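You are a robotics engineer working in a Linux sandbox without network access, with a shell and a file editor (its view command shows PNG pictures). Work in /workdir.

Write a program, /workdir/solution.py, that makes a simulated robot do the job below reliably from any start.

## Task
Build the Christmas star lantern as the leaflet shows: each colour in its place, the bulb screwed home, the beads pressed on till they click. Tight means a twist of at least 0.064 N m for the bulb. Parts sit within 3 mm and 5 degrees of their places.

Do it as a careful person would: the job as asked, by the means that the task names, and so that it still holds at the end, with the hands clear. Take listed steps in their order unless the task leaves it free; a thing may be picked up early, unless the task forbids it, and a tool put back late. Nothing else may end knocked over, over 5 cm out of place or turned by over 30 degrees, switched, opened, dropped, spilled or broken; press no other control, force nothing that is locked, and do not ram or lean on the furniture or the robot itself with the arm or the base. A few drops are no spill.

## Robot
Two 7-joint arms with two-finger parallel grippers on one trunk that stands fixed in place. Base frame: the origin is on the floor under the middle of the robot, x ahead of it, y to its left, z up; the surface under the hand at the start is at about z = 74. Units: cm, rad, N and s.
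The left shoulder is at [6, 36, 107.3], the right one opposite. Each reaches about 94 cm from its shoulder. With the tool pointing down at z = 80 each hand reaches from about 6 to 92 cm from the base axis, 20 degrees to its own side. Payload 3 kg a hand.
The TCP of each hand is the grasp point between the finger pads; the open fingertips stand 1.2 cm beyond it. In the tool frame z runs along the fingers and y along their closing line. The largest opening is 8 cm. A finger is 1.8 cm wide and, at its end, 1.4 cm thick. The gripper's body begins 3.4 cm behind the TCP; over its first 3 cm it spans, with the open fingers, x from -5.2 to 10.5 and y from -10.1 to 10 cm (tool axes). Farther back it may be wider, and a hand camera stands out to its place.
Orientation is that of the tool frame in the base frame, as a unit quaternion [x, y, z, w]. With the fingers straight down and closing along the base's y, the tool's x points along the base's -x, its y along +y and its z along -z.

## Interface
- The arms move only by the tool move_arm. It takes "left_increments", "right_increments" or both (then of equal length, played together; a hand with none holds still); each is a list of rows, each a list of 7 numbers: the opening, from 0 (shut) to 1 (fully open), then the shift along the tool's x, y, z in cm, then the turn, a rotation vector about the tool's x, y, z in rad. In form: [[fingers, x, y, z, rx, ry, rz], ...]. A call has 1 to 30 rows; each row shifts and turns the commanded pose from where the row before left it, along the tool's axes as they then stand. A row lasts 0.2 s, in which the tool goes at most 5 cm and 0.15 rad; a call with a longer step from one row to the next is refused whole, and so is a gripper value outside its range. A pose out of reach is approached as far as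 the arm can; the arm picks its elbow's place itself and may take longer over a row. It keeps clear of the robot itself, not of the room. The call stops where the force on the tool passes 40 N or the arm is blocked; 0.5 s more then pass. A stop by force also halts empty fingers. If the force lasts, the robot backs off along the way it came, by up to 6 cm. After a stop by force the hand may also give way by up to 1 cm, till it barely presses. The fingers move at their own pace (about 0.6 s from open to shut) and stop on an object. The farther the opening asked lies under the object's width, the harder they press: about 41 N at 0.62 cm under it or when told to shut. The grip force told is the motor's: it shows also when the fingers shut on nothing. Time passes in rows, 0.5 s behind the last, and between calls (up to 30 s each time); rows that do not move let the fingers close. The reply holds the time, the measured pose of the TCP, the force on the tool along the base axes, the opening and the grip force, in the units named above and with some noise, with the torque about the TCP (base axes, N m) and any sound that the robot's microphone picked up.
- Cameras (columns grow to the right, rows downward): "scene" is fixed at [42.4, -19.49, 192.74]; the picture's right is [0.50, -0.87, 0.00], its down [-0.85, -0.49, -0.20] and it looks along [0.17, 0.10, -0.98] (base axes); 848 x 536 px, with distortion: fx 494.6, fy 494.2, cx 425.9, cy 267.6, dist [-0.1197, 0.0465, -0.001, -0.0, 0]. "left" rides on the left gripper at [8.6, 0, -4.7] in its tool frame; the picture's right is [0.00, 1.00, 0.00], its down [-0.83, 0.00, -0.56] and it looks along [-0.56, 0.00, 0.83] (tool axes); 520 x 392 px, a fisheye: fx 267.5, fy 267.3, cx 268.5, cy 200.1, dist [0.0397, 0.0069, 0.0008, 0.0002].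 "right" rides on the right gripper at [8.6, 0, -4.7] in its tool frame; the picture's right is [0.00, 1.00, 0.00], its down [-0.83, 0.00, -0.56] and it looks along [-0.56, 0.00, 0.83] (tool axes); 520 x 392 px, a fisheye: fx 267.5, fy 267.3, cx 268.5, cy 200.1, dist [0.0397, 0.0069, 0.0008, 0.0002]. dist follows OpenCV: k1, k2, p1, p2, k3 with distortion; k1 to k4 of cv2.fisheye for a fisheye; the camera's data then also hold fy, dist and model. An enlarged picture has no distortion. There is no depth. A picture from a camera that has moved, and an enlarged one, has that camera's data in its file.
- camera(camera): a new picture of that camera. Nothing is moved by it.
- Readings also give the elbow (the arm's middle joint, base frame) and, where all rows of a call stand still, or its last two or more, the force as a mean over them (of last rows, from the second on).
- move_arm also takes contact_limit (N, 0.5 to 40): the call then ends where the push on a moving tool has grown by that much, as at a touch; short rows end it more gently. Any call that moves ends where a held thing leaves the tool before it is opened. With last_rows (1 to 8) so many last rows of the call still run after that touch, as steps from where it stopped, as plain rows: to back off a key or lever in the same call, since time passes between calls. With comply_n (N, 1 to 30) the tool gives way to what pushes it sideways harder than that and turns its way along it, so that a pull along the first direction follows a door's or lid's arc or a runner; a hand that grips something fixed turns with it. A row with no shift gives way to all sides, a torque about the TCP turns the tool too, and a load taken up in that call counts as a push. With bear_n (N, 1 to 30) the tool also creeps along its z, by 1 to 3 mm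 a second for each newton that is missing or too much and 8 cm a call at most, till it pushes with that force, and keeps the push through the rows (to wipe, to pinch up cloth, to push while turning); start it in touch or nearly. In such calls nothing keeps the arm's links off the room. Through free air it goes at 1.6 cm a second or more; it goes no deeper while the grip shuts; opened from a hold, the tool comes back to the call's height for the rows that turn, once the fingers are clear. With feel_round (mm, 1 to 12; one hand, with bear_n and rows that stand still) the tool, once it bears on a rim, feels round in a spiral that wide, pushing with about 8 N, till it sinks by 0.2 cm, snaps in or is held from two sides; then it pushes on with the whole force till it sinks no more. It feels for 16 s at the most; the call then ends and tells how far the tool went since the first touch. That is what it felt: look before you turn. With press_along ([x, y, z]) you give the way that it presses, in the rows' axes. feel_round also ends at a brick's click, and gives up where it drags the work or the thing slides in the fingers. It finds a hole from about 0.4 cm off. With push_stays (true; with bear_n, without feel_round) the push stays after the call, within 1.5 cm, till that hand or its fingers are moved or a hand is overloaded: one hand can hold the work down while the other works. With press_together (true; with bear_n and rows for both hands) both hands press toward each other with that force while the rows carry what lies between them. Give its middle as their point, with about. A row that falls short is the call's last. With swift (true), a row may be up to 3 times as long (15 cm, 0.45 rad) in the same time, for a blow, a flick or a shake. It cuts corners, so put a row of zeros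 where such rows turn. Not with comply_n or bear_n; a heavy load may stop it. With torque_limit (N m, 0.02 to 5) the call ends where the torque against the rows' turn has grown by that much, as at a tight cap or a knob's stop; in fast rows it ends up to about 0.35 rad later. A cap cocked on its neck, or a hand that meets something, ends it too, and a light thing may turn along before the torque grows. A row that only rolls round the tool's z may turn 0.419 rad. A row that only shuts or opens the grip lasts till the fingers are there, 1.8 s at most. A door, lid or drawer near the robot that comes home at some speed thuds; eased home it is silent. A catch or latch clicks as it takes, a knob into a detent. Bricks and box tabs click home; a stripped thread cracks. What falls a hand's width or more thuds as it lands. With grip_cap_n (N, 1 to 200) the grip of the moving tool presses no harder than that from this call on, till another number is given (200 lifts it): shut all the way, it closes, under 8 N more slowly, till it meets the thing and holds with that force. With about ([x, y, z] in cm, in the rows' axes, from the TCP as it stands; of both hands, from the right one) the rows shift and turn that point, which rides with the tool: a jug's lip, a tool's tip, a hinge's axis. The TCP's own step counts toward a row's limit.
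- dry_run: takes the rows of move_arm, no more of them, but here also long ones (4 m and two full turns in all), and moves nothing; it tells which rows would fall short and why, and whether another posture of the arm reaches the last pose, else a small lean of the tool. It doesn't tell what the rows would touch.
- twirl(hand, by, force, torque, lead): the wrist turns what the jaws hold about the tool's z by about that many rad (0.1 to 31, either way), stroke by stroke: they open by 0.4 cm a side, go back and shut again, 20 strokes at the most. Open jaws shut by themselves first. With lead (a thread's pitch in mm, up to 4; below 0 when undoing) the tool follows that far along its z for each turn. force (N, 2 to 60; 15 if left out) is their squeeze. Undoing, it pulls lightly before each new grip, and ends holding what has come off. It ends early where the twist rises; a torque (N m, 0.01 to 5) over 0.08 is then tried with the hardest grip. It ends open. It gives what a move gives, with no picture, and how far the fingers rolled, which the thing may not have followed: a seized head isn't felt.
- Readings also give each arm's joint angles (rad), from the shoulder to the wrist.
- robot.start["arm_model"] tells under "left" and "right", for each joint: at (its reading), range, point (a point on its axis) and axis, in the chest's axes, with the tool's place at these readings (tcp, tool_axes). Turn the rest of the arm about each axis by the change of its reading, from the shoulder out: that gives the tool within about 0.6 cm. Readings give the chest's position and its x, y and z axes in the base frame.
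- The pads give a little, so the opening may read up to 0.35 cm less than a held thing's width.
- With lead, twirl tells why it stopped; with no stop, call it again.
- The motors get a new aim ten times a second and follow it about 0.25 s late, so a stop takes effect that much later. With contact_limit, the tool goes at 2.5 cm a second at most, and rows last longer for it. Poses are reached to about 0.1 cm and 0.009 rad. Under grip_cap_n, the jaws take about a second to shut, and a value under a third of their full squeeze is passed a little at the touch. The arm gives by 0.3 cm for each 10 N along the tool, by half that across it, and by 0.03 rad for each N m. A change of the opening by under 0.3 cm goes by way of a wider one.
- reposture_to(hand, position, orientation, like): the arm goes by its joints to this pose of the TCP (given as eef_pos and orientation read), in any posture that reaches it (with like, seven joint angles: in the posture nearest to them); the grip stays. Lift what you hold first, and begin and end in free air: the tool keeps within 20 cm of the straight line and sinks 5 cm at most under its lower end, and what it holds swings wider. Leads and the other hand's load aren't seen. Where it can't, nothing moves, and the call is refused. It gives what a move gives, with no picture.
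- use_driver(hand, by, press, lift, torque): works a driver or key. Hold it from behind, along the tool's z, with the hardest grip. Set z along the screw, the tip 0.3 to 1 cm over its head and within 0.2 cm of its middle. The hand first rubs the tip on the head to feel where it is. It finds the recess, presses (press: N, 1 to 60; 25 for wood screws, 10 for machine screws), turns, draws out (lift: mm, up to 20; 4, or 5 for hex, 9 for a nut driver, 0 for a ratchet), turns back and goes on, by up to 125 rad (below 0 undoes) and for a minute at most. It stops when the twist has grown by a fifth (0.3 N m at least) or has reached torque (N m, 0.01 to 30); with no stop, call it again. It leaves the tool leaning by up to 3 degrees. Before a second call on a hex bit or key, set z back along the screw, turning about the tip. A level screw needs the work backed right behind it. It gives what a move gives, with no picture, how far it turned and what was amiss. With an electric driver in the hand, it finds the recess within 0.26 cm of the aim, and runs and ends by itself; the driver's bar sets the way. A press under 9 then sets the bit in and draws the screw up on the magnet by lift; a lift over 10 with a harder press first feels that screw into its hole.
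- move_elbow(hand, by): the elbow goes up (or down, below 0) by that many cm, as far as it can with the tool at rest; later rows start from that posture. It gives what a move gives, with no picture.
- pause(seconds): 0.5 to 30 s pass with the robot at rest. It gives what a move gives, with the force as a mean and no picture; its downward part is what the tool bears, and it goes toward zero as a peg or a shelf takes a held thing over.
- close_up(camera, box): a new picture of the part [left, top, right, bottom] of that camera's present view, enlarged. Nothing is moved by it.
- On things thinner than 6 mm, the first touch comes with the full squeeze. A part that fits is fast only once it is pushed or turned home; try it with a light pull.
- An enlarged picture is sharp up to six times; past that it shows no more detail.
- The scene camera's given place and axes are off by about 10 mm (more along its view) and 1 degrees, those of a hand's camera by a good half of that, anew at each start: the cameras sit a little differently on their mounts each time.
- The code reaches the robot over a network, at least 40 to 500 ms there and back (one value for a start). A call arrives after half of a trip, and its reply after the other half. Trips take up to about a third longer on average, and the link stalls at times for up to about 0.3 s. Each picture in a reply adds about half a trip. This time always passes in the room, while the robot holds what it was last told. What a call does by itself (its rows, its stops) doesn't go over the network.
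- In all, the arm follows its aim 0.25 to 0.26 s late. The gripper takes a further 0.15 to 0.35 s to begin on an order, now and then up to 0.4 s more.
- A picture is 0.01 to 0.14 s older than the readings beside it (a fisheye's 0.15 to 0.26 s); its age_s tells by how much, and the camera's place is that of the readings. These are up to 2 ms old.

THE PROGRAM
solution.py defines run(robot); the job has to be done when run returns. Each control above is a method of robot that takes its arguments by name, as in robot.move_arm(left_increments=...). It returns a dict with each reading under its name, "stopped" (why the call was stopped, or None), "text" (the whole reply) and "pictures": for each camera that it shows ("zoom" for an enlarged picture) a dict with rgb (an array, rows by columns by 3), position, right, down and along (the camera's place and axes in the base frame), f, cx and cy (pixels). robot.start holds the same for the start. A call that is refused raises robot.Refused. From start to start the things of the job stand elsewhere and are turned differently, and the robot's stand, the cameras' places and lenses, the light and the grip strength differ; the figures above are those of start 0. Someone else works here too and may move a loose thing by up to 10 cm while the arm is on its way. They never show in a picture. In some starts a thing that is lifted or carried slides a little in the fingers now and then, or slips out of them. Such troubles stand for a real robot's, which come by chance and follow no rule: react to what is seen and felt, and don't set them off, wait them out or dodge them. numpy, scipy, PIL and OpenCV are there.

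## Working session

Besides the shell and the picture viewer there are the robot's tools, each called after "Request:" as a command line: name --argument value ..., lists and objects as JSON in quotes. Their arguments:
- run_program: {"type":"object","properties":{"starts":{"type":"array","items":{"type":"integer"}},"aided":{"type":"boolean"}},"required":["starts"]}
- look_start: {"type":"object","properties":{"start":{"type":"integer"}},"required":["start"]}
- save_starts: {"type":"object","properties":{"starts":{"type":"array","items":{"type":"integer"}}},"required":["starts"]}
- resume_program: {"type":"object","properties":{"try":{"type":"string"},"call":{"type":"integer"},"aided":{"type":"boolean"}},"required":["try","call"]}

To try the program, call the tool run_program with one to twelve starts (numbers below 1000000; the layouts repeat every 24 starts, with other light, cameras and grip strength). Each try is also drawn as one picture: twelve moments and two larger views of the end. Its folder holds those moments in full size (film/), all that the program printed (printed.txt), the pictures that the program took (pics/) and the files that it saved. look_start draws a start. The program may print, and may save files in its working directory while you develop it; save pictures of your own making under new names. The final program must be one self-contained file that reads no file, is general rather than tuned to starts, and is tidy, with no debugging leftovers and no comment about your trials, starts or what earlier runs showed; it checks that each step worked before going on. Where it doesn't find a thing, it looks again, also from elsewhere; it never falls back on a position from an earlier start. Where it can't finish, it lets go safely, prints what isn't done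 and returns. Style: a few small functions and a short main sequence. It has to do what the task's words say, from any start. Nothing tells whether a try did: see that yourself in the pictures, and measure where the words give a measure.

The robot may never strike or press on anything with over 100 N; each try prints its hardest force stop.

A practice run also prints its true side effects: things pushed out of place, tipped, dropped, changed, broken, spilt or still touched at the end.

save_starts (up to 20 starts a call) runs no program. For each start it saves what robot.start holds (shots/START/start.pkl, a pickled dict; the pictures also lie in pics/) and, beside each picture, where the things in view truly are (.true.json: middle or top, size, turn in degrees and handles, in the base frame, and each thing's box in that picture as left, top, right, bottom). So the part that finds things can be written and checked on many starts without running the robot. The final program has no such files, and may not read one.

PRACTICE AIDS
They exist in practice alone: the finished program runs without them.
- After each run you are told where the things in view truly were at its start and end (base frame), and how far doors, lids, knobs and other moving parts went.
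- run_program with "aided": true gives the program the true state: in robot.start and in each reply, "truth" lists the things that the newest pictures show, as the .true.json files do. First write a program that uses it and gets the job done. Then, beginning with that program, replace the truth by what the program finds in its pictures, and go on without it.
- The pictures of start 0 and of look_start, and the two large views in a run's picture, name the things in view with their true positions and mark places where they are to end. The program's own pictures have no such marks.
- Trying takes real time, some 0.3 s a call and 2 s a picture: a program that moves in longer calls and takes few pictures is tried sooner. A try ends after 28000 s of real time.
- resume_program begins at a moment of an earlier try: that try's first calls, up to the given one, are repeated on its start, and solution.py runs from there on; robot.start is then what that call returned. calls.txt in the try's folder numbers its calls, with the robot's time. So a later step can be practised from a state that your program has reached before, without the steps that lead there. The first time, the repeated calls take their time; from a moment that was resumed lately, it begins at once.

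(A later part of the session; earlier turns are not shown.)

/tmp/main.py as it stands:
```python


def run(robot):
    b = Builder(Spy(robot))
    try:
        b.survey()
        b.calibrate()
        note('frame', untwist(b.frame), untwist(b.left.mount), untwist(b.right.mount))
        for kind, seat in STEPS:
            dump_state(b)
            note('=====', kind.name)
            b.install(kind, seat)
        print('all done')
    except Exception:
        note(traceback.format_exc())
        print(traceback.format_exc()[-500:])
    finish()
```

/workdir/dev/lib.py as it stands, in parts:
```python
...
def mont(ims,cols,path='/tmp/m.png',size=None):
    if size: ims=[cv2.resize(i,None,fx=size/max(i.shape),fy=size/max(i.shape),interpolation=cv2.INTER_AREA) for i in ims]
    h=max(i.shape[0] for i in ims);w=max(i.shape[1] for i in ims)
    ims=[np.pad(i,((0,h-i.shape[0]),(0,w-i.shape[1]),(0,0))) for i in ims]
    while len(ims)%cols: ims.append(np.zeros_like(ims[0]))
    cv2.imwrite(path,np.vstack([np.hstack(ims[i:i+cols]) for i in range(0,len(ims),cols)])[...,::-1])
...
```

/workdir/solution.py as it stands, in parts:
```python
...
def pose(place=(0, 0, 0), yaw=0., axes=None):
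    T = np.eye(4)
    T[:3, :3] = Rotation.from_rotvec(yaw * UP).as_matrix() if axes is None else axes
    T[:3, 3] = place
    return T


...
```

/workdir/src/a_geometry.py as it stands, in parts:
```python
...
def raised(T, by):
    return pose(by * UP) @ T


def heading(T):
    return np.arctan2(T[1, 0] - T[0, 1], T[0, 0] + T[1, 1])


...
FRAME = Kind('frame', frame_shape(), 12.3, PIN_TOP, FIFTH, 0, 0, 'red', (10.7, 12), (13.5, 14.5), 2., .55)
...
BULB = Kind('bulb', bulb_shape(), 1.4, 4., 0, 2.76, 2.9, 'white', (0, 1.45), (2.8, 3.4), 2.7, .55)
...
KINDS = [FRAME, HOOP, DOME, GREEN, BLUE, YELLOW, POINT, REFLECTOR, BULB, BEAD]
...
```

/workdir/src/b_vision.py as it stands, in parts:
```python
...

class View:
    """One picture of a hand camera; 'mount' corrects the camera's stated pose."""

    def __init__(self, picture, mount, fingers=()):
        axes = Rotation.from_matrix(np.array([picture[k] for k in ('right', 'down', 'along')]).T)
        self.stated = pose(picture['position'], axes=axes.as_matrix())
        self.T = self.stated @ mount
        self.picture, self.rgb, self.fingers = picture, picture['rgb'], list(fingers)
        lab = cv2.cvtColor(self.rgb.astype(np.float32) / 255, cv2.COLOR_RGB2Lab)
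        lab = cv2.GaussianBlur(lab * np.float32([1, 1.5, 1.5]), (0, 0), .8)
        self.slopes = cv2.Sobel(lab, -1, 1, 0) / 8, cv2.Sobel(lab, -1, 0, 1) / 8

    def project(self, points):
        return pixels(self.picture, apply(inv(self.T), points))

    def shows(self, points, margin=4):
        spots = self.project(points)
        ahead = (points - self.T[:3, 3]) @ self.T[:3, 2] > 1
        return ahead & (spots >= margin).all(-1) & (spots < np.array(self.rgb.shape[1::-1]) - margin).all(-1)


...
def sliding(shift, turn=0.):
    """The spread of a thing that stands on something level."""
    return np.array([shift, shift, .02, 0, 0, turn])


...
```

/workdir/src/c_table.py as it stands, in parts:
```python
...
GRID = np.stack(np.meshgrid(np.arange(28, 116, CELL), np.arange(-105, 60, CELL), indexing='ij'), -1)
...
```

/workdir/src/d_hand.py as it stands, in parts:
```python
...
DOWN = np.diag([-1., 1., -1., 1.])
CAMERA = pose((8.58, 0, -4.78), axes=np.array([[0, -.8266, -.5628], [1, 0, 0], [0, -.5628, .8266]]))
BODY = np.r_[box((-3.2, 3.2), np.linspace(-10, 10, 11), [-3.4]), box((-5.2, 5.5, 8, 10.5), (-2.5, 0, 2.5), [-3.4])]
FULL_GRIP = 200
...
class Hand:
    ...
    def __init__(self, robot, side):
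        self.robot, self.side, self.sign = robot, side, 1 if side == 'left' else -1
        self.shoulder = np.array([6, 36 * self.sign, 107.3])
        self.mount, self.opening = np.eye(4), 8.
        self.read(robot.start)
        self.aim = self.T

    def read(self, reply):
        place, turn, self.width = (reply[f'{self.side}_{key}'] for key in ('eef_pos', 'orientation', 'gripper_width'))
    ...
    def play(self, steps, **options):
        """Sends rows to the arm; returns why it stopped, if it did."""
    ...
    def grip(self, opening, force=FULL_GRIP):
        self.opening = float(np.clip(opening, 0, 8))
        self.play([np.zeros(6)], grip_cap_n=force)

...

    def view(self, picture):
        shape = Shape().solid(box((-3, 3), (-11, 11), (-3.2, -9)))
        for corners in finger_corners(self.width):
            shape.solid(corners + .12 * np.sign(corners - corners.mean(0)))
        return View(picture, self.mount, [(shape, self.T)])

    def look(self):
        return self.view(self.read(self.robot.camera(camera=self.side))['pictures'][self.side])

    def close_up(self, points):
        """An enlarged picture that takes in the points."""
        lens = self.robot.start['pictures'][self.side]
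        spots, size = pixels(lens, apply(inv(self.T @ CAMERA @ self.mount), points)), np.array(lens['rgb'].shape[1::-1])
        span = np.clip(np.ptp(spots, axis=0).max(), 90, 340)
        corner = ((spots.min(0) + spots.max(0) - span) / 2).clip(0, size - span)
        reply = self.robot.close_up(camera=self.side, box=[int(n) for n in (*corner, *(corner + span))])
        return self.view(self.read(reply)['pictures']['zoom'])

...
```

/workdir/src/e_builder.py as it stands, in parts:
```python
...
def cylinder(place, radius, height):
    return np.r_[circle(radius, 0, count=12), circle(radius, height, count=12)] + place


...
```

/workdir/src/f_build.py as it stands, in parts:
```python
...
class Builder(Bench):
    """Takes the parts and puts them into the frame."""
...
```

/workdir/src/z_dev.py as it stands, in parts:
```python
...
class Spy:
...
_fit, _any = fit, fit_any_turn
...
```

Request:
run_program --starts '[6,21]' --aided true

```text
start 6: the program ran to its end; ended at 6 s after 3 calls; force stops 0; side effects: none; picture: runs/007_start6/film.png
truly, at the start (base frame, cm): lantern frame middle [68.6, -19.7, 76.1], turned -96.0 degrees; star point middle [47.2, -33.7, 75.4], turned -95.0 degrees; fan pane middle [73.8, 21.6, 75.4], turned 101.0 degrees; star point middle [48.6, -45.2, 75.4], turned -83.0 degrees; fan pane middle [56.6, 2.0, 75.4], turned -110.0 degrees; star point middle [48.8, -54.4, 75.4], turned -89.0 degrees; fan pane middle [65.7, 3.0, 75.4], turned -87.0 degrees; star point middle [46.6, -62.5, 75.4], turned -84.0 degrees; fan pane middle [73.3, 4.2, 75.4], turned -82.0 degrees; star point middle [46.5, 1.5, 75.4], turned 77.0 degrees; fan pane middle [63.2, 20.2, 75.4], turned 102.0 degrees; shell dome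 middle [65.1, -52.2, 77.7], turned -49.0 degrees; reflector middle [47.3, 32.9, 74.7], turned -39.0 degrees; hoop middle [67.5, -50.7, 74.4], turned -77.0 degrees; bulb middle [54.7, 16.1, 76.0], turned -94.0 degrees; bead middle [80.2, 15.2, 74.8], turned -42.0 degrees
truly, at the end (base frame, cm): lantern frame middle [68.6, -19.7, 76.1], turned -96.0 degrees; star point middle [47.2, -33.7, 75.4], turned -95.0 degrees; fan pane middle [73.8, 21.6, 75.4], turned 101.0 degrees; star point middle [48.6, -45.2, 75.4], turned -83.0 degrees; fan pane middle [56.6, 2.0, 75.4], turned -110.0 degrees; star point middle [48.8, -54.4, 75.4], turned -89.0 degrees; fan pane middle [65.7, 3.0, 75.4], turned -87.0 degrees; star point middle [46.6, -62.5, 75.4], turned -84.0 degrees; fan pane middle [73.3, 4.2, 75.4], turned -82.0 degrees; star point middle [46.5, 1.5, 75.4], turned 77.0 degrees; fan pane middle [63.2, 20.2, 75.4], turned 102.0 degrees; shell dome middle [65.1, -52.2, 77.7], turned -49.0 degrees; reflector middle [47.3, 32.9, 74.7], turned -39.0 degrees; hoop middle [67.5, -50.7, 74.4], turned -77.0 degrees; bulb middle [54.7, 16.1, 76.0], turned -94.0 degrees; bead middle [80.2, 15.2, 74.8], turned -42.0 degrees
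e])
                     ~~~~~~~~~^^^^^^^^^^^^^^^^^^^^^^^^^^^^^^^^^^^^^
  File "solution.py", line 560, in read
    place, turn, self.width = (reply[f'{self.side}_{key}'] for key in ('eef_pos', 'orientation', 'gripper_width'))
    ^^^^^^^^^^^^^^^^^^^^^^^
  File "solution.py", line 560, in <genexpr>
    place, turn, self.width = (reply[f'{self.side}_{key}'] for key in ('eef_pos', 'orientation', 'gripper_width'))
                               ~~~~~^^^^^^^^^^^^^^^^^^^^^^
KeyError: 'right_eef_pos'

start 21: the program ran to its end; ended at 7 s after 3 calls; force stops 0; side effects: none; picture: runs/007_start21/film.png
truly, at the start (base frame, cm): lantern frame middle [68.1, -31.3, 76.1], turned -91.0 degrees; star point middle [48.8, -42.9, 75.4], turned -98.0 degrees; fan pane middle [76.5, 19.8, 75.4], turned 85.0 degrees; star point middle [47.5, -53.0, 75.4], turned -80.0 degrees; fan pane middle [58.4, -7.4, 75.4], turned -85.0 degrees; star point middle [45.1, -82.0, 75.4], turned 57.0 degrees; fan pane middle [66.2, -6.8, 75.4], turned -91.0 degrees; star point middle [46.7, -67.5, 75.4], turned 86.0 degrees; fan pane middle [76.6, -12.9, 75.4], turned 12.0 degrees; star point middle [50.0, -11.5, 75.4], turned -90.0 degrees; fan pane middle [57.6, 22.2, 75.4], turned 45.0 degrees; shell dome middle [68.4, -62.4, 77.7], turned -44.0 degrees; reflector middle [64.5, 4.4, 74.7], turned -50.0 degrees; hoop middle [67.5, -60.5, 74.4], turned -76.0 degrees; bulb middle [44.9, -23.2, 76.0], turned 118.0 degrees; bead middle [55.1, 3.1, 74.8], turned 32.0 degrees
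truly, at the end (base frame, cm): lantern frame middle [68.1, -31.3, 76.1], turned -91.0 degrees; star point middle [48.8, -42.9, 75.4], turned -98.0 degrees; fan pane middle [76.5, 19.8, 75.4], turned 85.0 degrees; star point middle [47.5, -53.0, 75.4], turned -80.0 degrees; fan pane middle [58.4, -7.4, 75.4], turned -85.0 degrees; star point middle [45.1, -82.0, 75.4], turned 57.0 degrees; fan pane middle [66.2, -6.8, 75.4], turned -91.0 degrees; star point middle [46.7, -67.5, 75.4], turned 86.0 degrees; fan pane middle [76.6, -12.9, 75.4], turned 12.0 degrees; star point middle [50.0, -11.5, 75.4], turned -90.0 degrees; fan pane middle [57.6, 22.2, 75.4], turned 45.0 degrees; shell dome middle [68.4, -62.4, 77.7], turned -44.0 degrees; reflector middle [64.5, 4.4, 74.7], turned -50.0 degrees; hoop middle [67.5, -60.5, 74.4], turned -76.0 degrees; bulb middle [44.9, -23.2, 76.0], turned 118.0 degrees; bead middle [55.1, 3.1, 74.8], turned 32.0 degrees
e])
                     ~~~~~~~~~^^^^^^^^^^^^^^^^^^^^^^^^^^^^^^^^^^^^^
  File "solution.py", line 560, in read
    place, turn, self.width = (reply[f'{self.side}_{key}'] for key in ('eef_pos', 'orientation', 'gripper_width'))
    ^^^^^^^^^^^^^^^^^^^^^^^
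  File "solution.py", line 560, in <genexpr>
    place, turn, self.width = (reply[f'{self.side}_{key}'] for key in ('eef_pos', 'orientation', 'gripper_width'))
                               ~~~~~^^^^^^^^^^^^^^^^^^^^^^
KeyError: 'right_eef_pos'
```

```bash
cd /workdir && python3 - <<'E'
s=open('src/d_hand.py').read()
s=s.replace('''CAMERA = pose((8.58, 0, -4.78), axes=np.array([[0, -.8266, -.5628], [1, 0, 0], [0, -.5628, .8266]]))
''','')
s=s.replace('''        self.aim = self.T

    def read(''','''        self.aim, self.camera = self.T, inv(self.T) @ stated_pose(robot.start['pictures'][side])

    def read(''')
s=s.replace("self.view(self.read(self.robot.camera(camera=self.side))['pictures'][self.side])","self.view(self.robot.camera(camera=self.side)['pictures'][self.side])")
s=s.replace("self.view(self.read(reply)['pictures']['zoom'])","self.view(reply['pictures']['zoom'])")
s=s.replace("self.T @ CAMERA @","self.T @ self.camera @")
s=s.replace("    def view(self, picture):\n","    def view(self, picture):\n        self.T = stated_pose(picture) @ inv(self.camera)\n")
open('src/d_hand.py','w').write(s)
s=open('src/e_builder.py').read()
s=s.replace("T @ CAMERA","T @ hand.camera")
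open('src/e_builder.py','w').write(s)
s=open('src/b_vision.py').read()
s=s.replace('''        axes = Rotation.from_matrix(np.array([picture[k] for k in ('right', 'down', 'along')]).T)
        self.stated = pose(picture['position'], axes=axes.as_matrix())
''','''        self.stated = stated_pose(picture)
''')
s=s.replace('''class View:''','''def stated_pose(picture):
    axes = Rotation.from_matrix(np.array([picture[key] for key in ('right', 'down', 'along')]).T)
    return pose(picture['position'], axes=axes.as_matrix())


class View:''')
open('src/b_vision.py','w').write(s)
E
cat > dev/mk.sh <<'E'
#!/bin/bash
cd /workdir && cat src/[a-z]_*.py ${1:-/tmp/main.py} > solution.py && cd /tmp && python3 -c "exec(open('/workdir/solution.py').read())" && wc -l /workdir/solution.py
E
chmod +x dev/mk.sh; dev/mk.sh
```

```text
1136 /workdir/solution.py
```

Request:
run_program --starts '[21]' --aided true

```text
start 21: the program ran to its end; ended at 302 s after 97 calls; force stops 0; side effects: parol point3 is still touched; picture: runs/008_start21/film.png
truly, at the start (base frame, cm): lantern frame middle [68.1, -31.3, 76.1], turned -91.0 degrees; star point middle [48.8, -42.9, 75.4], turned -98.0 degrees; fan pane middle [76.5, 19.8, 75.4], turned 85.0 degrees; star point middle [47.5, -53.0, 75.4], turned -80.0 degrees; fan pane middle [58.4, -7.4, 75.4], turned -85.0 degrees; star point middle [45.1, -82.0, 75.4], turned 57.0 degrees; fan pane middle [66.2, -6.8, 75.4], turned -91.0 degrees; star point middle [46.7, -67.5, 75.4], turned 86.0 degrees; fan pane middle [76.6, -12.9, 75.4], turned 12.0 degrees; star point middle [50.0, -11.5, 75.4], turned -90.0 degrees; fan pane middle [57.6, 22.2, 75.4], turned 45.0 degrees; shell dome middle [68.4,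 -62.4, 77.7], turned -44.0 degrees; reflector middle [64.5, 4.4, 74.7], turned -50.0 degrees; hoop middle [67.5, -60.5, 74.4], turned -76.0 degrees; bulb middle [44.9, -23.2, 76.0], turned 118.0 degrees; bead middle [55.1, 3.1, 74.8], turned 32.0 degrees
truly, at the end (base frame, cm): lantern frame middle [67.7, -31.8, 76.1], turned -91.0 degrees; star point middle [68.5, -25.0, 76.0], turned -19.0 degrees; fan pane middle [76.5, 19.8, 75.4], turned 85.0 degrees; star point middle [73.3, -31.8, 76.0], turned -91.0 degrees; fan pane middle [58.4, -7.4, 75.4], turned -85.0 degrees; star point middle [45.1, -82.0, 75.4], turned 57.0 degrees; fan pane middle [66.2, -6.8, 75.4], turned -91.0 degrees; star point middle [60.3, -27.4, 76.7], turned 53.0 degrees; fan pane middle [76.6, -12.9, 75.4], turned 12.0 degrees; star point middle [50.0, -11.5, 75.4], turned -90.0 degrees; fan pane middle [57.6, 22.2, 75.4], turned 45.0 degrees; shell dome middle [68.4, -62.4, 77.7], turned -44.0 degrees; reflector middle [66.1, -31.7, 75.2], turned -101.0 degrees; hoop middle [67.5, -60.5, 74.4], turned -76.0 degrees; bulb middle [66.1, -31.7, 77.0], turned 119.0 degrees; bead middle [55.1, 3.1, 74.8], turned 32.0 degrees
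Traceback (most recent call last):
  File "solution.py", line 1131, in run
    b.install(kind, seat)
    ~~~~~~~~~^^^^^^^^^^^^
  File "solution.py", line 953, in install
    self.insert(hand, kind, held, seat)
    ~~~~~~~~~~~^^^^^^^^^^^^^^^^^^^^^^^^
  File "solution.py", line 976, in insert
    raise Trouble(f'the {kind.name} did not go in')
<run_path>.Trouble: the star point did not go in
```

```bash
cd /workdir/runs/008_start21; cut -c1-210 log.txt | head -150
```

```text
[1 4s]   move l [ 36.    50.   108.     0.     0.     0.44] err [ 0.086  0.217 -0.01  -0.002  0.002 -0.001] w 8.01
[2 6s]   move r [ 48. -30. 108.   0.   0.  -0.] err [ 0.04  0.14 -0.04  0.    0.    0.  ] w 7.99
[4 9s]   move r [ 64. -35. 108.   0.   0.   0.] err [-0.04  0.11  0.09  0.    0.    0.  ] w 7.99
[6 12s]   move r [ 48. -62. 108.   0.   0.   0.] err [-0.1   0.15 -0.01  0.    0.    0.  ] w 7.99
[8 15s]   move r [ 44.   -56.   108.     0.     0.    -0.48] err [-0.048  0.037 -0.18   0.001 -0.002  0.   ] w 7.99
[9 19s]   move l [ 48.   0. 108.   0.   0.   0.] err [-0.05   0.11  -0.18  -0.002  0.    -0.002] w 8.01
[11 22s]   move l [ 66.  14. 108.   0.   0.   0.] err [-0.14   0.06   0.09  -0.002  0.    -0.002] w 8.01
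[13 25s]   move l [ 48.  27. 108.   0.   0.  -0.] err [-0.01   0.08   0.04  -0.002  0.    -0.002] w 8.01
[14 25s]   seen fra:(66 -31 0.9) hoo:(67 -60 0.9) dom:(68 -61 1.0) gre:(57 23 1.0),(76 20 1.0) blu:(59 -7 1.0),(75 -11 1.0) yel:(65 -6 0.9) sta:(49 -11 0.8),(46 -52 1.0),(47 -67 0.9),(45 -82 0.9),(48 -42 0.9) r
[15 42s]   move l [ 54.72 -18.36 100.     0.     0.    -0.84] err [-0.042 -0.042  0.17   0.     0.     0.   ] w 8.01
[16 42s]   any#1 calibrate frame 0.48 at [ 66.66 -30.85  73.96] moved [ 0.883 -0.159 -0.036  0.     0.     1.239]
[16 42s]   fit#2 calibrate frame 0.80 at [ 66.94 -31.06  73.47] moved [-0.107 -0.33  -0.496  0.001 -0.009  0.003]
[17 50s]   move l [ 36.    50.   108.     0.     0.     0.44] err [0.014 0.04  0.04  0.002 0.    0.003] w 8.01
[18 53s]   move r [ 60.   -21.44  93.86  -0.08  -0.05  -1.01] err [-0.109 -0.004 -0.003  0.001  0.003 -0.   ] w 7.99
[19 53s]   any#3 calibrate frame 0.36 at [ 66.48 -30.64  74.01] moved [ 0.703  0.051  0.006  0.    -0.     1.241]
[19 53s]   fit#4 calibrate frame 0.83 at [ 66.35 -30.12  75.31] moved [ 0.453  0.295  1.307 -0.01  -0.008 -0.006]
[20 61s]   move r [ 64.15 -39.42  94.85   0.     0.     1.39] err [ 0.082 -0.012 -0.054  0.002  0.004 -0.001] w 7.99
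[21 61s]   any#5 calibrate frame 0.36 at [ 66.12 -31.39  74.  ] moved [ 0.347 -0.699  0.004  0.    -0.     0.015]
[21 61s]   fit#6 calibrate frame 0.82 at [ 65.99 -32.31  75.43] moved [-0.914 -0.145  1.425  0.012 -0.001 -0.037]
[22 68s]   move r [ 65.32 -30.71  93.72  -0.03   0.35   0.09] err [-0.037 -0.147  0.057  0.     0.     0.001] w 7.99
[23 68s]   any#7 calibrate frame 0.41 at [ 66.19 -30.97  74.02] moved [ 0.411 -0.277  0.016  0.    -0.     1.231]
[23 68s]   fit#8 calibrate frame 0.79 at [ 66.05 -31.    75.71] moved [-0.069  0.114  1.697  0.001 -0.008  0.   ]
[23 68s] frame [ 66.609 -31.343  74.013   0.      0.     -0.018] [-0.128  0.085 -0.436 -0.005 -0.008 -0.001] [-0.229  0.144  1.768  0.002 -0.007 -0.01 ]
[23 68s] ===== reflector
[24 74s]   move r [59.52  1.51 94.61  0.    0.    0.61] err [ 0.037 -0.082  0.043 -0.001  0.002  0.002] w 7.99
[25 74s]   seen fra:(66 -31 0.9) hoo:(67 -60 0.9) dom:(68 -61 1.0) gre:(57 23 1.0),(76 20 1.0) blu:(75 -12 1.0),(59 -7 1.0) yel:(66 -6 1.0) sta:(49 -11 0.8),(46 -52 1.0),(47 -67 0.9),(45 -82 0.9),(48 -42 0.9) r
[26 74s]   any#9 find reflector 0.86 at [64.5   4.43 74.02] moved [ 0.008  0.17   0.005  0.    -0.    -0.   ]
[27 80s]   move r [64.5   4.43 80.37  0.   -0.    1.22] err [ 0.065 -0.126 -0.031 -0.004  0.002  0.002] w 6.92
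[28 80s]   fit#10 pick reflector 0.88 at [64.48  4.39 74.04] moved [-0.022 -0.043  0.02   0.    -0.    -0.   ]
[29 82s]   move r [64.48  4.39 77.14  0.   -0.    1.22] err [-0.001 -0.21  -0.071 -0.004  0.002  0.002] w 6.92
[30 84s]   feel r 5.0 False err [ 0.027  0.014 -0.041 -0.004  0.002  0.002] F [0.9, -0.5, 0.6] w 6.92
[31 86s]   grip r (0, 200) w 5.08 31.7 F [-0.5, 0.2, -0.1]
[32 90s]   move r [ 66.61 -31.34  79.26   0.    -0.     0.33] err [ 0.144 -0.021 -0.057 -0.002  0.002 -0.003] w 5.08
[33 90s]   fit#11 inspect reflector 0.73 at [ 66.55 -31.37  77.42] moved [ 0.015  0.084 -0.054  0.003 -0.003  0.   ]
[33 90s]   fit#12 check_frame frame 0.56 at [ 66.55 -31.31  74.03] moved [-0.058  0.032  0.016  0.    -0.    -0.001]
[34 92s]   move r [ 66.47 -31.33  78.53  -0.     0.     0.33] err [ 0.071 -0.098  0.038 -0.001 -0.002 -0.004] w 5.08
[35 96s]   feel r 4.0 False err [ 0.026 -0.029  0.008 -0.001 -0.002 -0.004] F [1.0, -0.1, 0.7] w 5.08
[35 96s] short 0.29
[36 98s]   grip r (6.1000000000000005,) w 6.09 0.1 F [0.7, 0.8, 0.3]
[37 99s]   move r [ 66.47 -31.33  81.35  -0.     0.     0.33] err [ 0.025 -0.241  0.028 -0.001 -0.002 -0.004] w 6.09
[38 99s]   fit#13 check_frame frame 0.77 at [ 66.55 -31.33  74.02] moved [-0.004 -0.02  -0.011  0.    -0.     0.001]
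[38 99s]   fit#14 verify reflector 0.72 at [ 66.47 -31.36  74.65] moved [-0.028 -0.076  0.014 -0.001  0.001 -0.   ]
[38 99s] verify reflector 0.72 [-0.028 -0.076  0.014 -0.001  0.001 -0.   ]
[38 99s] ===== bulb
[39 103s]   move r [ 39.1  -24.78  93.41   0.     0.     0.33] err [-0.003  0.006  0.033  0.004  0.003 -0.003] w 6.09
[40 103s]   seen fra:(66 -31 0.9) hoo:(67 -60 0.9) dom:(68 -61 1.0) gre:(57 23 1.0),(76 20 1.0) blu:(75 -12 1.0),(59 -7 1.0) yel:(66 -6 1.0) sta:(49 -11 0.8),(46 -52 1.0),(47 -67 0.9),(45 -82 0.9),(48 -42 0.9) 
[41 103s]   any#15 find bulb 0.79 at [ 44.9  -23.23  74.01] moved [-0.134  0.08  -0.003  0.    -0.     0.   ]
[42 109s]   move r [ 44.9  -23.23  81.41   0.    -0.     0.35] err [ 0.059 -0.076  0.19   0.002  0.002  0.005] w 4.49
[43 109s]   fit#16 pick bulb 0.67 at [ 44.87 -23.22  74.01] moved [-0.027  0.004  0.001 -0.     0.    -0.   ]
[44 110s]   move r [ 44.87 -23.22  79.81  -0.    -0.     0.35] err [0.206 0.027 0.221 0.002 0.002 0.003] w 4.49
[45 113s]   feel r 5.0 False err [-0.057  0.048 -0.019  0.002  0.002  0.003] F [0.2, -0.8, -0.7] w 4.49
[46 115s]   grip r (0, 20) w 2.63 17.9 F [-0.1, -0.2, -0.6]
[47 119s]   move r [ 66.55 -31.33  80.52   0.    -0.     0.33] err [ 0.073  0.057 -0.131  0.002  0.002 -0.001] w 2.63
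[48 119s]   fit#17 inspect bulb 0.61 at [ 66.46 -31.28  77.72] moved [ 0.006  0.024 -0.027  0.001 -0.004 -0.   ]
[48 119s]   fit#18 check_frame frame 0.76 at [ 66.55 -31.29  74.03] moved [ 0.005  0.036  0.015  0.    -0.    -0.   ]
[49 121s]   move r [ 66.55 -31.28  79.58  -0.     0.     0.33] err [ 0.053 -0.051 -0.053  0.002 -0.001  0.   ] w 2.63
[50 124s]   ! move_arm stopped: stopped in row 10 (right hand): the force on the tool changed by as much as was asked; the commanded pose now lies on the row's line, as far along as the tool got | stopped in ro
[50 124s]   feel r 4.0 True err [ 0.084 -0.072 -0.773  0.    -0.002 -0.002] F [0.7, -0.5, -0.3] w 2.67
[50 124s] short 0.67
[51 177s] t: 177.2
left_eef_pos: [35.97, 50.05, 107.95]
left_orientation: [-0.215, 0.977, -0.001, 0.0]
left_force: [0.3, -0.2, -0.1]
left_mean force: [-0.09, 0.0, -0.26]
left_wrist_torque: [0.0, 0.02, 0.02]
left_gripper_width: 8.01
left_gripper_force: 0.0
left_joint angles: [-0.159, -0.726, -0.253, 2.69, -0.18, 1.168, 0.155]
left_elbow: [-9.33, 35.65, 136.16]
right_eef_pos: [66.23, -31.61, 78.21]
right_orientation: [0.872, 0.49, -0.002, -0.004]
right_force: [-0.3, -0.1, 0.3]
right_mean force: [-0.05, 0.04, 0.05]
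right_wrist_torque: [-0.02, 0.03, 0.02]
right_gripper_width: 4.18
right_gripper_force: 0.0
right_joint angles: [0.454, 0.677, -0.374, 1.967, 0.44, 0.583, 1.899]
right_elbow: [30.31, -27.41, 126.73]
chest position: [-0.01, 0.0, 107.31]
chest axes: [[1.0, 0.0, 0.0], [0.0, 1.0, 0.0], [0.0, 0.0, 1.0]]
fingers rolled: 14.992
strokes: 6
[52 214s]   ! twirl stopped: the twist at the wrist rose to the torque asked for | fingers rolled: 3.595 strokes: 4 stopped: the twist at the wrist rose to the torque asked for
[52 214s] t: 213.8
left_eef_pos: [35.97, 50.06, 107.95]
left_orientation: [-0.215, 0.977, -0.001, 0.0]
left_force: [-1.0, 0.3, 0.1]
left_mean force: [-0.02, -0.33, 0.07]
left_wrist_torque: [0.01, 0.02, 0.01]
left_gripper_width: 8.01
left_gripper_force: 0.1
left_joint angles: [-0.159, -0.726, -0.253, 2.69, -0.18, 1.168, 0.154]
left_elbow: [-9.33, 35.65, 136.16]
right_eef_pos: [66.23, -31.67, 78.03]
right_orientation: [-0.105, 0.994, 0.003, -0.004]
right_force: [0.0, -0.2, 0.6]
right_mean force: [0.14, 0.01, -0.09]
right_wrist_torque: [0.01, 0.03, 0.0]
right_gripper_width: 4.14
right_gripper_force: 0.0
right_joint angles: [0.007, 0.635, 0.061, 1.983, -0.061, 0.532, -0.101]
right_elbow: [31.4, -35.18, 127.94]
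chest position: [-0.01, 0.0, 107.31]
chest axes: [[1.0, 0.0, 0.0], [0.0, 1.0, 0.0], [0.0, 0.0, 1.0]]
fingers rolled: 3.595
strokes: 4
stopped: the twist at the wrist rose to the torque asked for
[53 215s]   grip r (3.6599999999999997,) w 3.66 0.1 F [-0.1, -0.3, -0.8]
[54 216s]   move r [ 66.23 -31.67  82.53   0.01   0.01   0.21] err [ 0.149  0.021  0.011  0.    -0.     0.   ] w 3.66
[55 216s]   fit#19 check_frame frame 0.57 at [ 66.23 -31.6   73.97] moved [-0.322 -0.309 -0.063 -0.     0.    -0.014]
[55 216s]   fit#20 verify bulb 0.71 at [ 66.17 -31.65  74.96] moved [-0.053 -0.056 -0.156  0.007  0.013  0.   ]
[55 216s] verify bulb 0.71 [-0.053 -0.056 -0.156  0.007  0.013  0.   ]
[55 216s] ===== star point
[56 220s]   move r [ 40.05 -49.93  95.91   0.     0.    -0.39] err [ 0.147  0.262  0.123 -0.001 -0.004  0.   ] w 3.66
[57 220s]   seen fra:(66 -31 0.9) hoo:(67 -60 0.9) dom:(68 -61 1.0) gre:(57 23 1.0),(76 20 1.0) blu:(75 -12 1.0),(59 -7 1.0) yel:(66 -6 1.0) sta:(47 -43 1.0),(46 -53 1.0),(49 -11 0.8),(47 -67 0.9),(45 -82 0.9) 
[58 220s]   any#21 find star point 0.85 at [ 46.37 -53.2   74.03] moved [ 0.573  0.201  0.014 -0.     0.     0.169]
[59 227s]   move r [ 46.37 -53.2   81.43  -0.     0.     0.17] err [-0.084  0.096 -0.052  0.006  0.001 -0.001] w 2.95
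[60 227s]   fit#22 pick star point 0.88 at [ 46.35 -53.2   74.04] moved [-0.018  0.003  0.012 -0.     0.     0.001]
[61 228s]   move r [ 46.35 -53.2   78.84  -0.     0.     0.17] err [-0.04   0.023  0.11   0.006  0.001 -0.   ] w 2.95
[62 231s]   feel r 5.0 False err [-0.018 -0.105 -0.11   0.006  0.001 -0.   ] F [-1.1, -0.1, -1.1] w 2.95
[63 232s]   grip r (0, 200) w 1.17 31.9 F [-0.5, -0.6, 0.2]
[64 236s]   move r [ 72.34 -31.8   81.07  -0.    -0.    -0.03] err [-0.035  0.067 -0.099 -0.    -0.004  0.001] w 1.17
[65 236s]   fit#23 inspect star point 0.88 at [ 72.4  -31.72  78.2 ] moved [ 0.012  0.009 -0.066  0.003 -0.013  0.002]
[65 236s]   fit#24 check_frame frame 0.74 at [ 66.12 -31.66  74.02] moved [-0.105 -0.065  0.047  0.    -0.     0.005]
[66 238s]   move r [ 72.26 -31.81  79.42  -0.     0.01  -0.03] err [ 0.007  0.054  0.01  -0.003 -0.006  0.005] w 1.17
[67 243s]   feel r 4.0 False err [-0.034 -0.015 -0.09  -0.003 -0.006  0.005] F [-0.1, 1.4, 1.5] w 1.17
[67 243s] short -0.01
[68 244s]   grip r (2.18,) w 2.21 0.1 F [0.1, 0.3, 0.8]
[69 246s]   move r [ 72.26 -31.81  82.04  -0.     0.01  -0.03] err [-0.083  0.017 -0.061  0.003 -0.002 -0.005] w 2.21
[70 246s]   fit#25 check_frame frame 0.72 at [ 66.13 -31.67  74.01] moved [ 0.007 -0.013 -0.012  0.    -0.    -0.001]
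[70 246s]   fit#26 verify star point 0.83 at [ 72.18 -31.77  74.65] moved [-0.067  0.075  0.026  0.004  0.005  0.008]
[70 246s] verify star point 0.83 [-0.067  0.075  0.026  0.004  0.005  0.008]
[70 246s] ===== star point
[71 250s]   move r [ 41.28 -41.65  95.91   0.     0.    -0.16] err [ 0.197 -0.071  0.313  0.     0.    -0.001] w 2.21
[72 250s]   seen fra:(66 -31 0.9) hoo:(67 -60 0.9) dom:(68 -61 1.0) gre:(57 23 1.0),(76 20 1.0) blu:(75 -12 1.0),(59 -7 1.0) yel:(66 -6 1.0) sta:(47 -43 1.0),(49 -11 0.8),(47 -67 0.9),(45 -82 0.9) bea:(51 -36 0
[73 250s]   any#27 find star point 0.88 at [ 47.71 -42.66  74.02] moved [ 0.513 -0.064  0.011  0.    -0.    -0.148]
[74 256s]   move r [ 47.71 -42.66  81.42   0.    -0.    -0.32] err [ 0.128 -0.038  0.065 -0.002 -0.002 -0.005] w 2.95
[75 256s]   fit#28 pick star point 0.84 at [ 47.71 -42.67  74.03] moved [-0.001 -0.011  0.01  -0.     0.     0.001]
[76 258s]   move r [ 47.71 -42.67  78.83   0.    -0.    -0.32] err [ 0.145 -0.138 -0.076 -0.002 -0.002 -0.002] w 2.95
[77 260s]   feel r 5.0 False err [ 0.012  0.001 -0.046 -0.002 -0.002 -0.004] F [0.2, 0.1, -0.5] w 2.95
[78 261s]   grip r (0, 200) w 1.21 31.9 F [0.2, 0.3, -0.3]
[79 265s]   move r [ 68.18 -25.91  81.11  -0.    -0.     1.05] err [-0.061 -0.033 -0.015  0.005 -0.004  0.004] w 1.21
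[80 265s]   fit#29 inspect star point 0.84 at [ 68.23 -25.89  78.14] moved [-0.034  0.016 -0.08  -0.006 -0.013 -0.007]
[80 265s]   fit#30 check_frame frame 0.75 at [ 66.09 -31.71  74.01] moved [-0.037 -0.043 -0.     0.    -0.    -0.   ]
[81 267s]   move r [ 68.16 -25.91  79.36  -0.01   0.01   1.06] err [ 0.005 -0.05  -0.047  0.003 -0.     0.003] w 1.21
[82 272s]   feel r 4.0 False err [ 0.073  0.028 -0.135  0.001 -0.006  0.003] F [-0.9, -1.0, 2.2] w 1.21
[82 272s] short 0.04
[83 273s]   grip r (2.18,) w 2.18 0.0 F [0.3, 0.7, 0.5]
[84 275s]   move r [ 68.16 -25.91  81.98  -0.01   0.01   1.06] err [ 0.149  0.064 -0.034  0.001 -0.006  0.003] w 2.18
[85 275s]   fit#31 check_frame frame 0.68 at [ 66.09 -31.76  74.01] moved [ 0.003 -0.043  0.005  0.    -0.     0.001]
```

```bash
cd /workdir/runs/008_start21 && cut -c1-170 log.txt | sed -n '151,175p' | grep -v seen; python3 - <<'E'
exec(open('/workdir/dev/lib.py').read())
mont([cv2.imread(f'fit{n:03d}.jpg')[...,::-1] for n in (10,11,12,14,17,20,23,24,35,36,29,32)],4,size=420)
E
```

```text
[85 275s]   fit#32 verify star point 0.77 at [ 68.09 -26.07  74.63] moved [-0.087  0.019 -0.003 -0.013  0.007 -0.001]
[85 275s] verify star point 0.77 [-0.087  0.019 -0.003 -0.013  0.007 -0.001]
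[85 275s] ===== star point
[86 280s]   move r [ 42.02 -63.37  95.91   0.     0.    -0.65] err [ 0.064 -0.086  0.133 -0.002 -0.006  0.001] w 2.18
[88 280s]   any#33 find star point 0.88 at [ 47.89 -67.6   74.02] moved [ 0.485 -0.399  0.008  0.    -0.     3.073]
[89 287s]   move r [ 47.89 -67.6   81.42   0.     0.     0.28] err [ 0.037 -0.001  0.102  0.006  0.001 -0.   ] w 3.0
[90 287s]   fit#34 pick star point 0.87 at [ 47.81 -67.58  74.02] moved [ 0.079 -0.009  0.    -0.     0.     0.   ]
[91 288s]   move r [ 47.81 -67.58  78.82   0.     0.     0.28] err [ 0.092 -0.041  0.092  0.006  0.001  0.002] w 3.0
[92 290s]   feel r 5.0 False err [ 0.103 -0.08   0.082  0.006  0.001  0.002] F [0.6, -0.7, 1.3] w 3.0
[93 292s]   grip r (0, 200) w 1.2 31.9 F [-0.5, 0.1, -0.1]
[94 296s]   move r [ 61.24 -28.02  81.11   0.    -0.    -0.31] err [ 0.11  -0.178  0.13  -0.003 -0.004 -0.006] w 1.2
[95 296s]   fit#35 inspect star point 0.74 at [ 61.26 -28.18  78.18] moved [-0.147 -0.081  0.102 -0.013  0.027 -0.013]
[95 296s]   fit#36 check_frame frame 0.77 at [ 66.13 -31.72  74.02] moved [ 0.037  0.042  0.007  0.    -0.    -0.   ]
[96 299s]   move r [ 61.18 -27.95  79.23   0.01   0.03  -0.3 ] err [-0.026 -0.101  0.024  0.003 -0.003 -0.003] w 1.2
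[97 302s]   ! move_arm stopped: stopped in row 13 (right hand): the force on the tool changed by as much as was asked; the commanded pose now lies on the row's line, as f
[97 302s]   feel r 4.0 True err [ 0.122 -0.068 -0.742  0.003 -0.003 -0.003] F [0.0, -0.5, 0.8] w 1.2
[97 302s] short 0.65
[97 302s] Traceback (most recent call last):
  File "solution.py", line 1131, in run
    b.install(kind, seat)
    ~~~~~~~~~^^^^^^^^^^^^
  File "solution.py", line 953, in install
    self.insert(hand, kind, held, seat)
    ~~~~~~~~~~~^^^^^^^^^^^^^^^^^^^^^^^^
```

View /tmp/m.png

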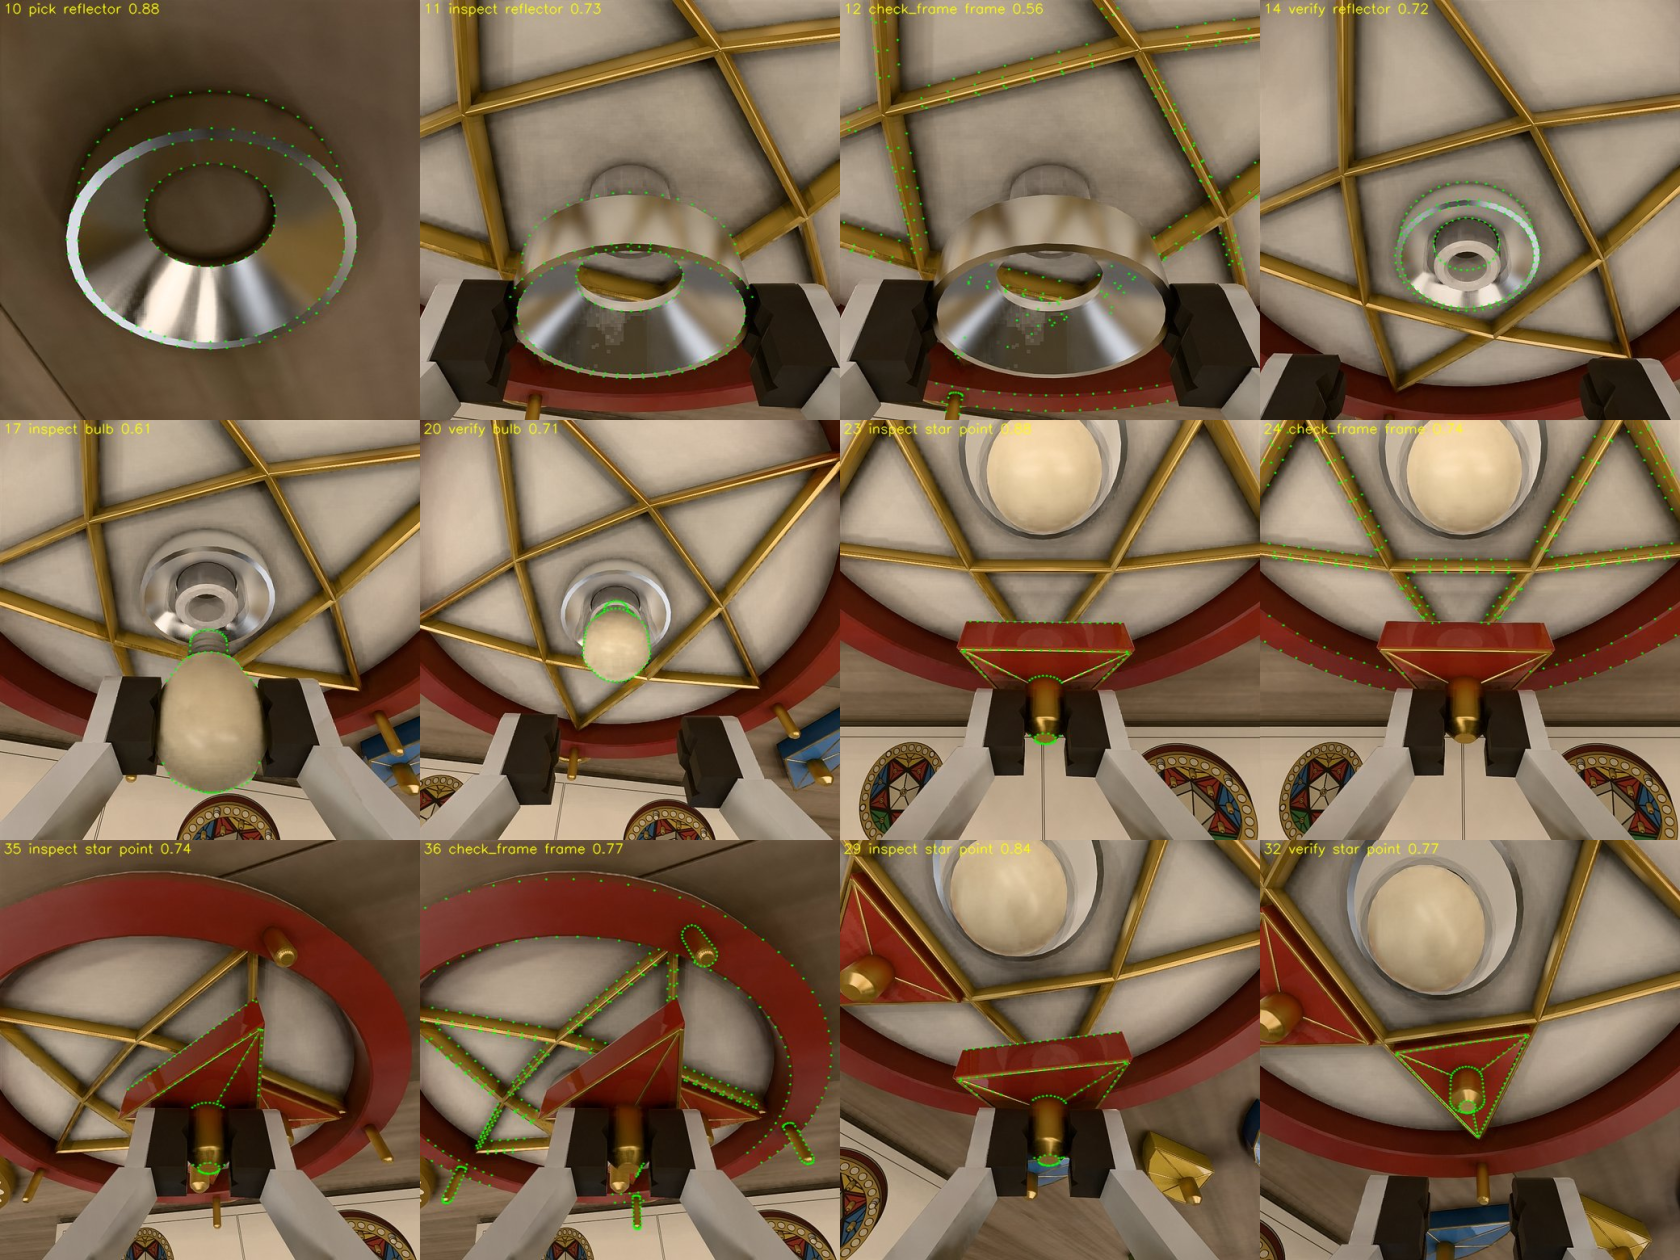

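```bash
cd /workdir && cat >> src/z_dev.py <<'E'


def restore(robot, blob):
    import base64, zlib
    st = pickle.loads(zlib.decompress(base64.b64decode(blob)))
    spy = Spy(robot)
    start = dict(spy.pause(seconds=.5))
    start['pictures'] = {s: spy.camera(camera=s)['pictures'][s] for s in ('left', 'right')}
    spy.start = start
    b = Builder(spy)
    kinds = {k.name: k for k in KINDS}
    t = b.table
    t.level = st['table'][0]
    t.wood, t.paper, t.leaflet, t.clutter, t.top = np.unpackbits(st['table'][1])[:5 * GRID[..., 0].size].reshape(5, *GRID.shape[:2]) > 0
    t.slant[:] = .8
    b.frame, (b.left.mount, b.right.mount) = st['frame'], st['mounts']
    b.built = [(kinds[k], s) for k, s in st['built']]
    t.sightings = {kinds[k]: v for k, v in st['sightings'].items()}
    b.surveys = 1
    for h in (b.left, b.right):
        h.opening = 0 if start[h.side + '_gripper_force'] > 5 else h.width
    return b, st
E
cat > dev/blob.py <<'E'
import sys,pickle,zlib,base64
run,call=sys.argv[1],int(sys.argv[2])
d=pickle.load(open(f'/workdir/runs/{run}/fits.pkl','rb'))
k=max(c for c in d['states'] if c<=call); st=d['states'][k]
st['fits']={f['n']:dict(T=f['T'],tool=f['tool']) for f in d['fits'] if 'n' in f and k-10<=f['call']<=call}
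print('state at',k,'of',sorted(d['states']),file=sys.stderr)
print('BLOB =',repr(base64.b64encode(zlib.compress(pickle.dumps(st))).decode()))
E
python3 dev/blob.py 008_start21 52 > /tmp/main.py; cat >> /tmp/main.py <<'E'


def run(robot):
    b, st = restore(robot, BLOB)
    h = b.right
    def tq():
        r = [h.read(b.robot.pause(seconds=.5)) for _ in range(5)]
        return np.mean([x['right_wrist_torque'] for x in r], 0)[2].round(3), np.std([x['right_wrist_torque'][2] for x in r]).round(3), np.mean([x['right_force'] for x in r], 0).round(1)
    def frame():
        v = h.close_up(cylinder(b.frame[:3, 3], 8, 1))
        b.frame, sc = _fit(FRAME.shape, b.frame, v, sliding(.3, .05), [(BULB.shape, raised(b.frame, 1))])
        return round(heading(b.frame), 3), round(sc, 2)
    print(tq(), frame())
    h.grip(0, 20)
    print(tq(), h.width)
    for i in range(16):
        h.play([[0, 0, 0, 0, 0, .04 if i < 8 else .15]])
        print(i, round(heading(h.T @ DOWN), 3), tq(), frame() if i % 4 == 3 else '', [l for l in h.reply['text'].split('\n') if 'ound' in l])
    h.grip(0)
    print('hard', h.width)
    for i in range(6):
        h.play([[0, 0, 0, 0, 0, .1]])
        print(i, round(heading(h.T @ DOWN), 3), [l for l in h.reply['text'].split('\n') if 'ound' in l], tq(), frame() if i % 3 == 2 else '')
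E
dev/mk.sh
```

```text
1165 /workdir/solution.py
state at 38 of [23, 38, 55, 70, 85]
```

Request:
resume_program --try "008_start21" --call 52

```text
start 21: the program ran to its end; ended at 380 s after 154 calls; force stops 0; side effects: parol bulb is still touched; picture: runs/009_start21/film.png
truly, at the start (base frame, cm): lantern frame middle [68.1, -31.3, 76.1], turned -91.0 degrees; star point middle [48.8, -42.9, 75.4], turned -98.0 degrees; fan pane middle [76.5, 19.8, 75.4], turned 85.0 degrees; star point middle [47.5, -53.0, 75.4], turned -80.0 degrees; fan pane middle [58.4, -7.4, 75.4], turned -85.0 degrees; star point middle [45.1, -82.0, 75.4], turned 57.0 degrees; fan pane middle [66.2, -6.8, 75.4], turned -91.0 degrees; star point middle [46.7, -67.5, 75.4], turned 86.0 degrees; fan pane middle [76.6, -12.9, 75.4], turned 12.0 degrees; star point middle [50.0, -11.5, 75.4], turned -90.0 degrees; fan pane middle [57.6, 22.2, 75.4], turned 45.0 degrees; shell dome middle [68.4, -62.4, 77.7], turned -44.0 degrees; reflector middle [64.5, 4.4, 74.7], turned -50.0 degrees; hoop middle [67.5, -60.5, 74.4], turned -76.0 degrees; bulb middle [44.9, -23.2, 76.0], turned 118.0 degrees; bead middle [55.1, 3.1, 74.8], turned 32.0 degrees
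truly, at the end (base frame, cm): lantern frame middle [66.9, -32.8, 76.1], turned -155.0 degrees; star point middle [48.8, -42.9, 75.4], turned -98.0 degrees; fan pane middle [76.5, 19.8, 75.4], turned 85.0 degrees; star point middle [47.5, -53.0, 75.4], turned -80.0 degrees; fan pane middle [58.4, -7.4, 75.4], turned -85.0 degrees; star point middle [45.1, -82.0, 75.4], turned 57.0 degrees; fan pane middle [66.2, -6.8, 75.4], turned -91.0 degrees; star point middle [46.7, -67.5, 75.4], turned 86.0 degrees; fan pane middle [76.6, -12.9, 75.4], turned 12.0 degrees; star point middle [50.0, -11.5, 75.4], turned -90.0 degrees; fan pane middle [57.6, 22.2, 75.4], turned 45.0 degrees; shell dome middle [68.4, -62.4, 77.7], turned -44.0 degrees; reflector middle [66.3, -31.4, 75.2], turned -165.0 degrees; hoop middle [67.5, -60.5, 74.4], turned -76.0 degrees; bulb middle [66.3, -31.4, 77.0], turned 53.0 degrees; bead middle [55.1, 3.1, 74.8], turned 32.0 degrees
(np.float64(0.006), np.float64(0.027), array([-0.3, -0.3,  0.1])) (np.float64(-0.022), np.float64(0.7))
(np.float64(-0.042), np.float64(0.017), array([ 0.1, -0.1, -0. ])) 2.64
0 0.389 (np.float64(0.006), np.float64(0.015), array([ 0. , -0.4, -0.2]))  []
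1 0.352 (np.float64(-0.008), np.float64(0.017), array([-0.1, -0.2,  0.2]))  []
2 0.311 (np.float64(0.024), np.float64(0.024), array([ 0.2, -0.4,  0. ]))  []
3 0.275 (np.float64(0.044), np.float64(0.022), array([-0.1, -0. , -0. ])) (np.float64(-0.024), np.float64(0.72)) []
4 0.233 (np.float64(0.12), np.float64(0.028), array([-0.2, -0.7,  2.4]))  []
5 0.192 (np.float64(0.11), np.float64(0.05), array([ 1.2,  0.6, -0.2]))  []
6 0.154 (np.float64(0.172), np.float64(0.041), array([ 0.1, -0.8, -0.2]))  []
7 0.118 (np.float64(0.206), np.float64(0.027), array([-1.7, -0.3,  0. ])) (np.float64(-0.035), np.float64(0.74)) []
8 -0.036 (np.float64(0.06), np.float64(0.028), array([-0.3, -0.3,  0.3]))  []
9 -0.184 (np.float64(0.094), np.float64(0.051), array([0.2, 0. , 0.1]))  []
10 -0.338 (np.float64(0.062), np.float64(0.02), array([ 0.1, -0.5, -0. ]))  []
11 -0.491 (np.float64(-0.028), np.float64(0.045), array([ 0. , -0.4,  0.2])) (np.float64(-0.082), np.float64(0.73)) []
12 -0.635 (np.float64(0.156), np.float64(0.019), array([1.3, 0.3, 0.4]))  []
13 -0.79 (np.float64(0.094), np.float64(0.017), array([-1. , -0.3, -0.6]))  []
14 -0.938 (np.float64(0.1), np.float64(0.006), array([ 0.2, -0.1, -0.7]))  []
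15 -1.089 (np.float64(0.042), np.float64(0.015), array([-0.3,  1.4, -0.7])) (np.float64(-0.231), np.float64(0.15)) []
hard 2.63
0 -1.191 [] (np.float64(0.018), np.float64(0.024), array([-0.1,  0.5, -3.5])) 
1 -1.293 [] (np.float64(0.036), np.float64(0.016), array([ 0.2, -0.3, -3.4])) 
2 -1.391 [] (np.float64(0.01), np.float64(0.017), array([-0.5,  0.1, -3.2])) (np.float64(-0.148), np.float64(0.08))
3 -1.493 [] (np.float64(0.034), np.float64(0.022), array([ 0. , -0.8, -0.4])) 
4 -1.588 [] (np.float64(0.06), np.float64(0.011), array([ 0.3,  0.6, -0.8])) 
5 -1.69 [] (np.float64(0.058), np.float64(0.034), array([ 0. ,  0.9, -1. ])) (np.float64(-0.009), np.float64(0.29))
```

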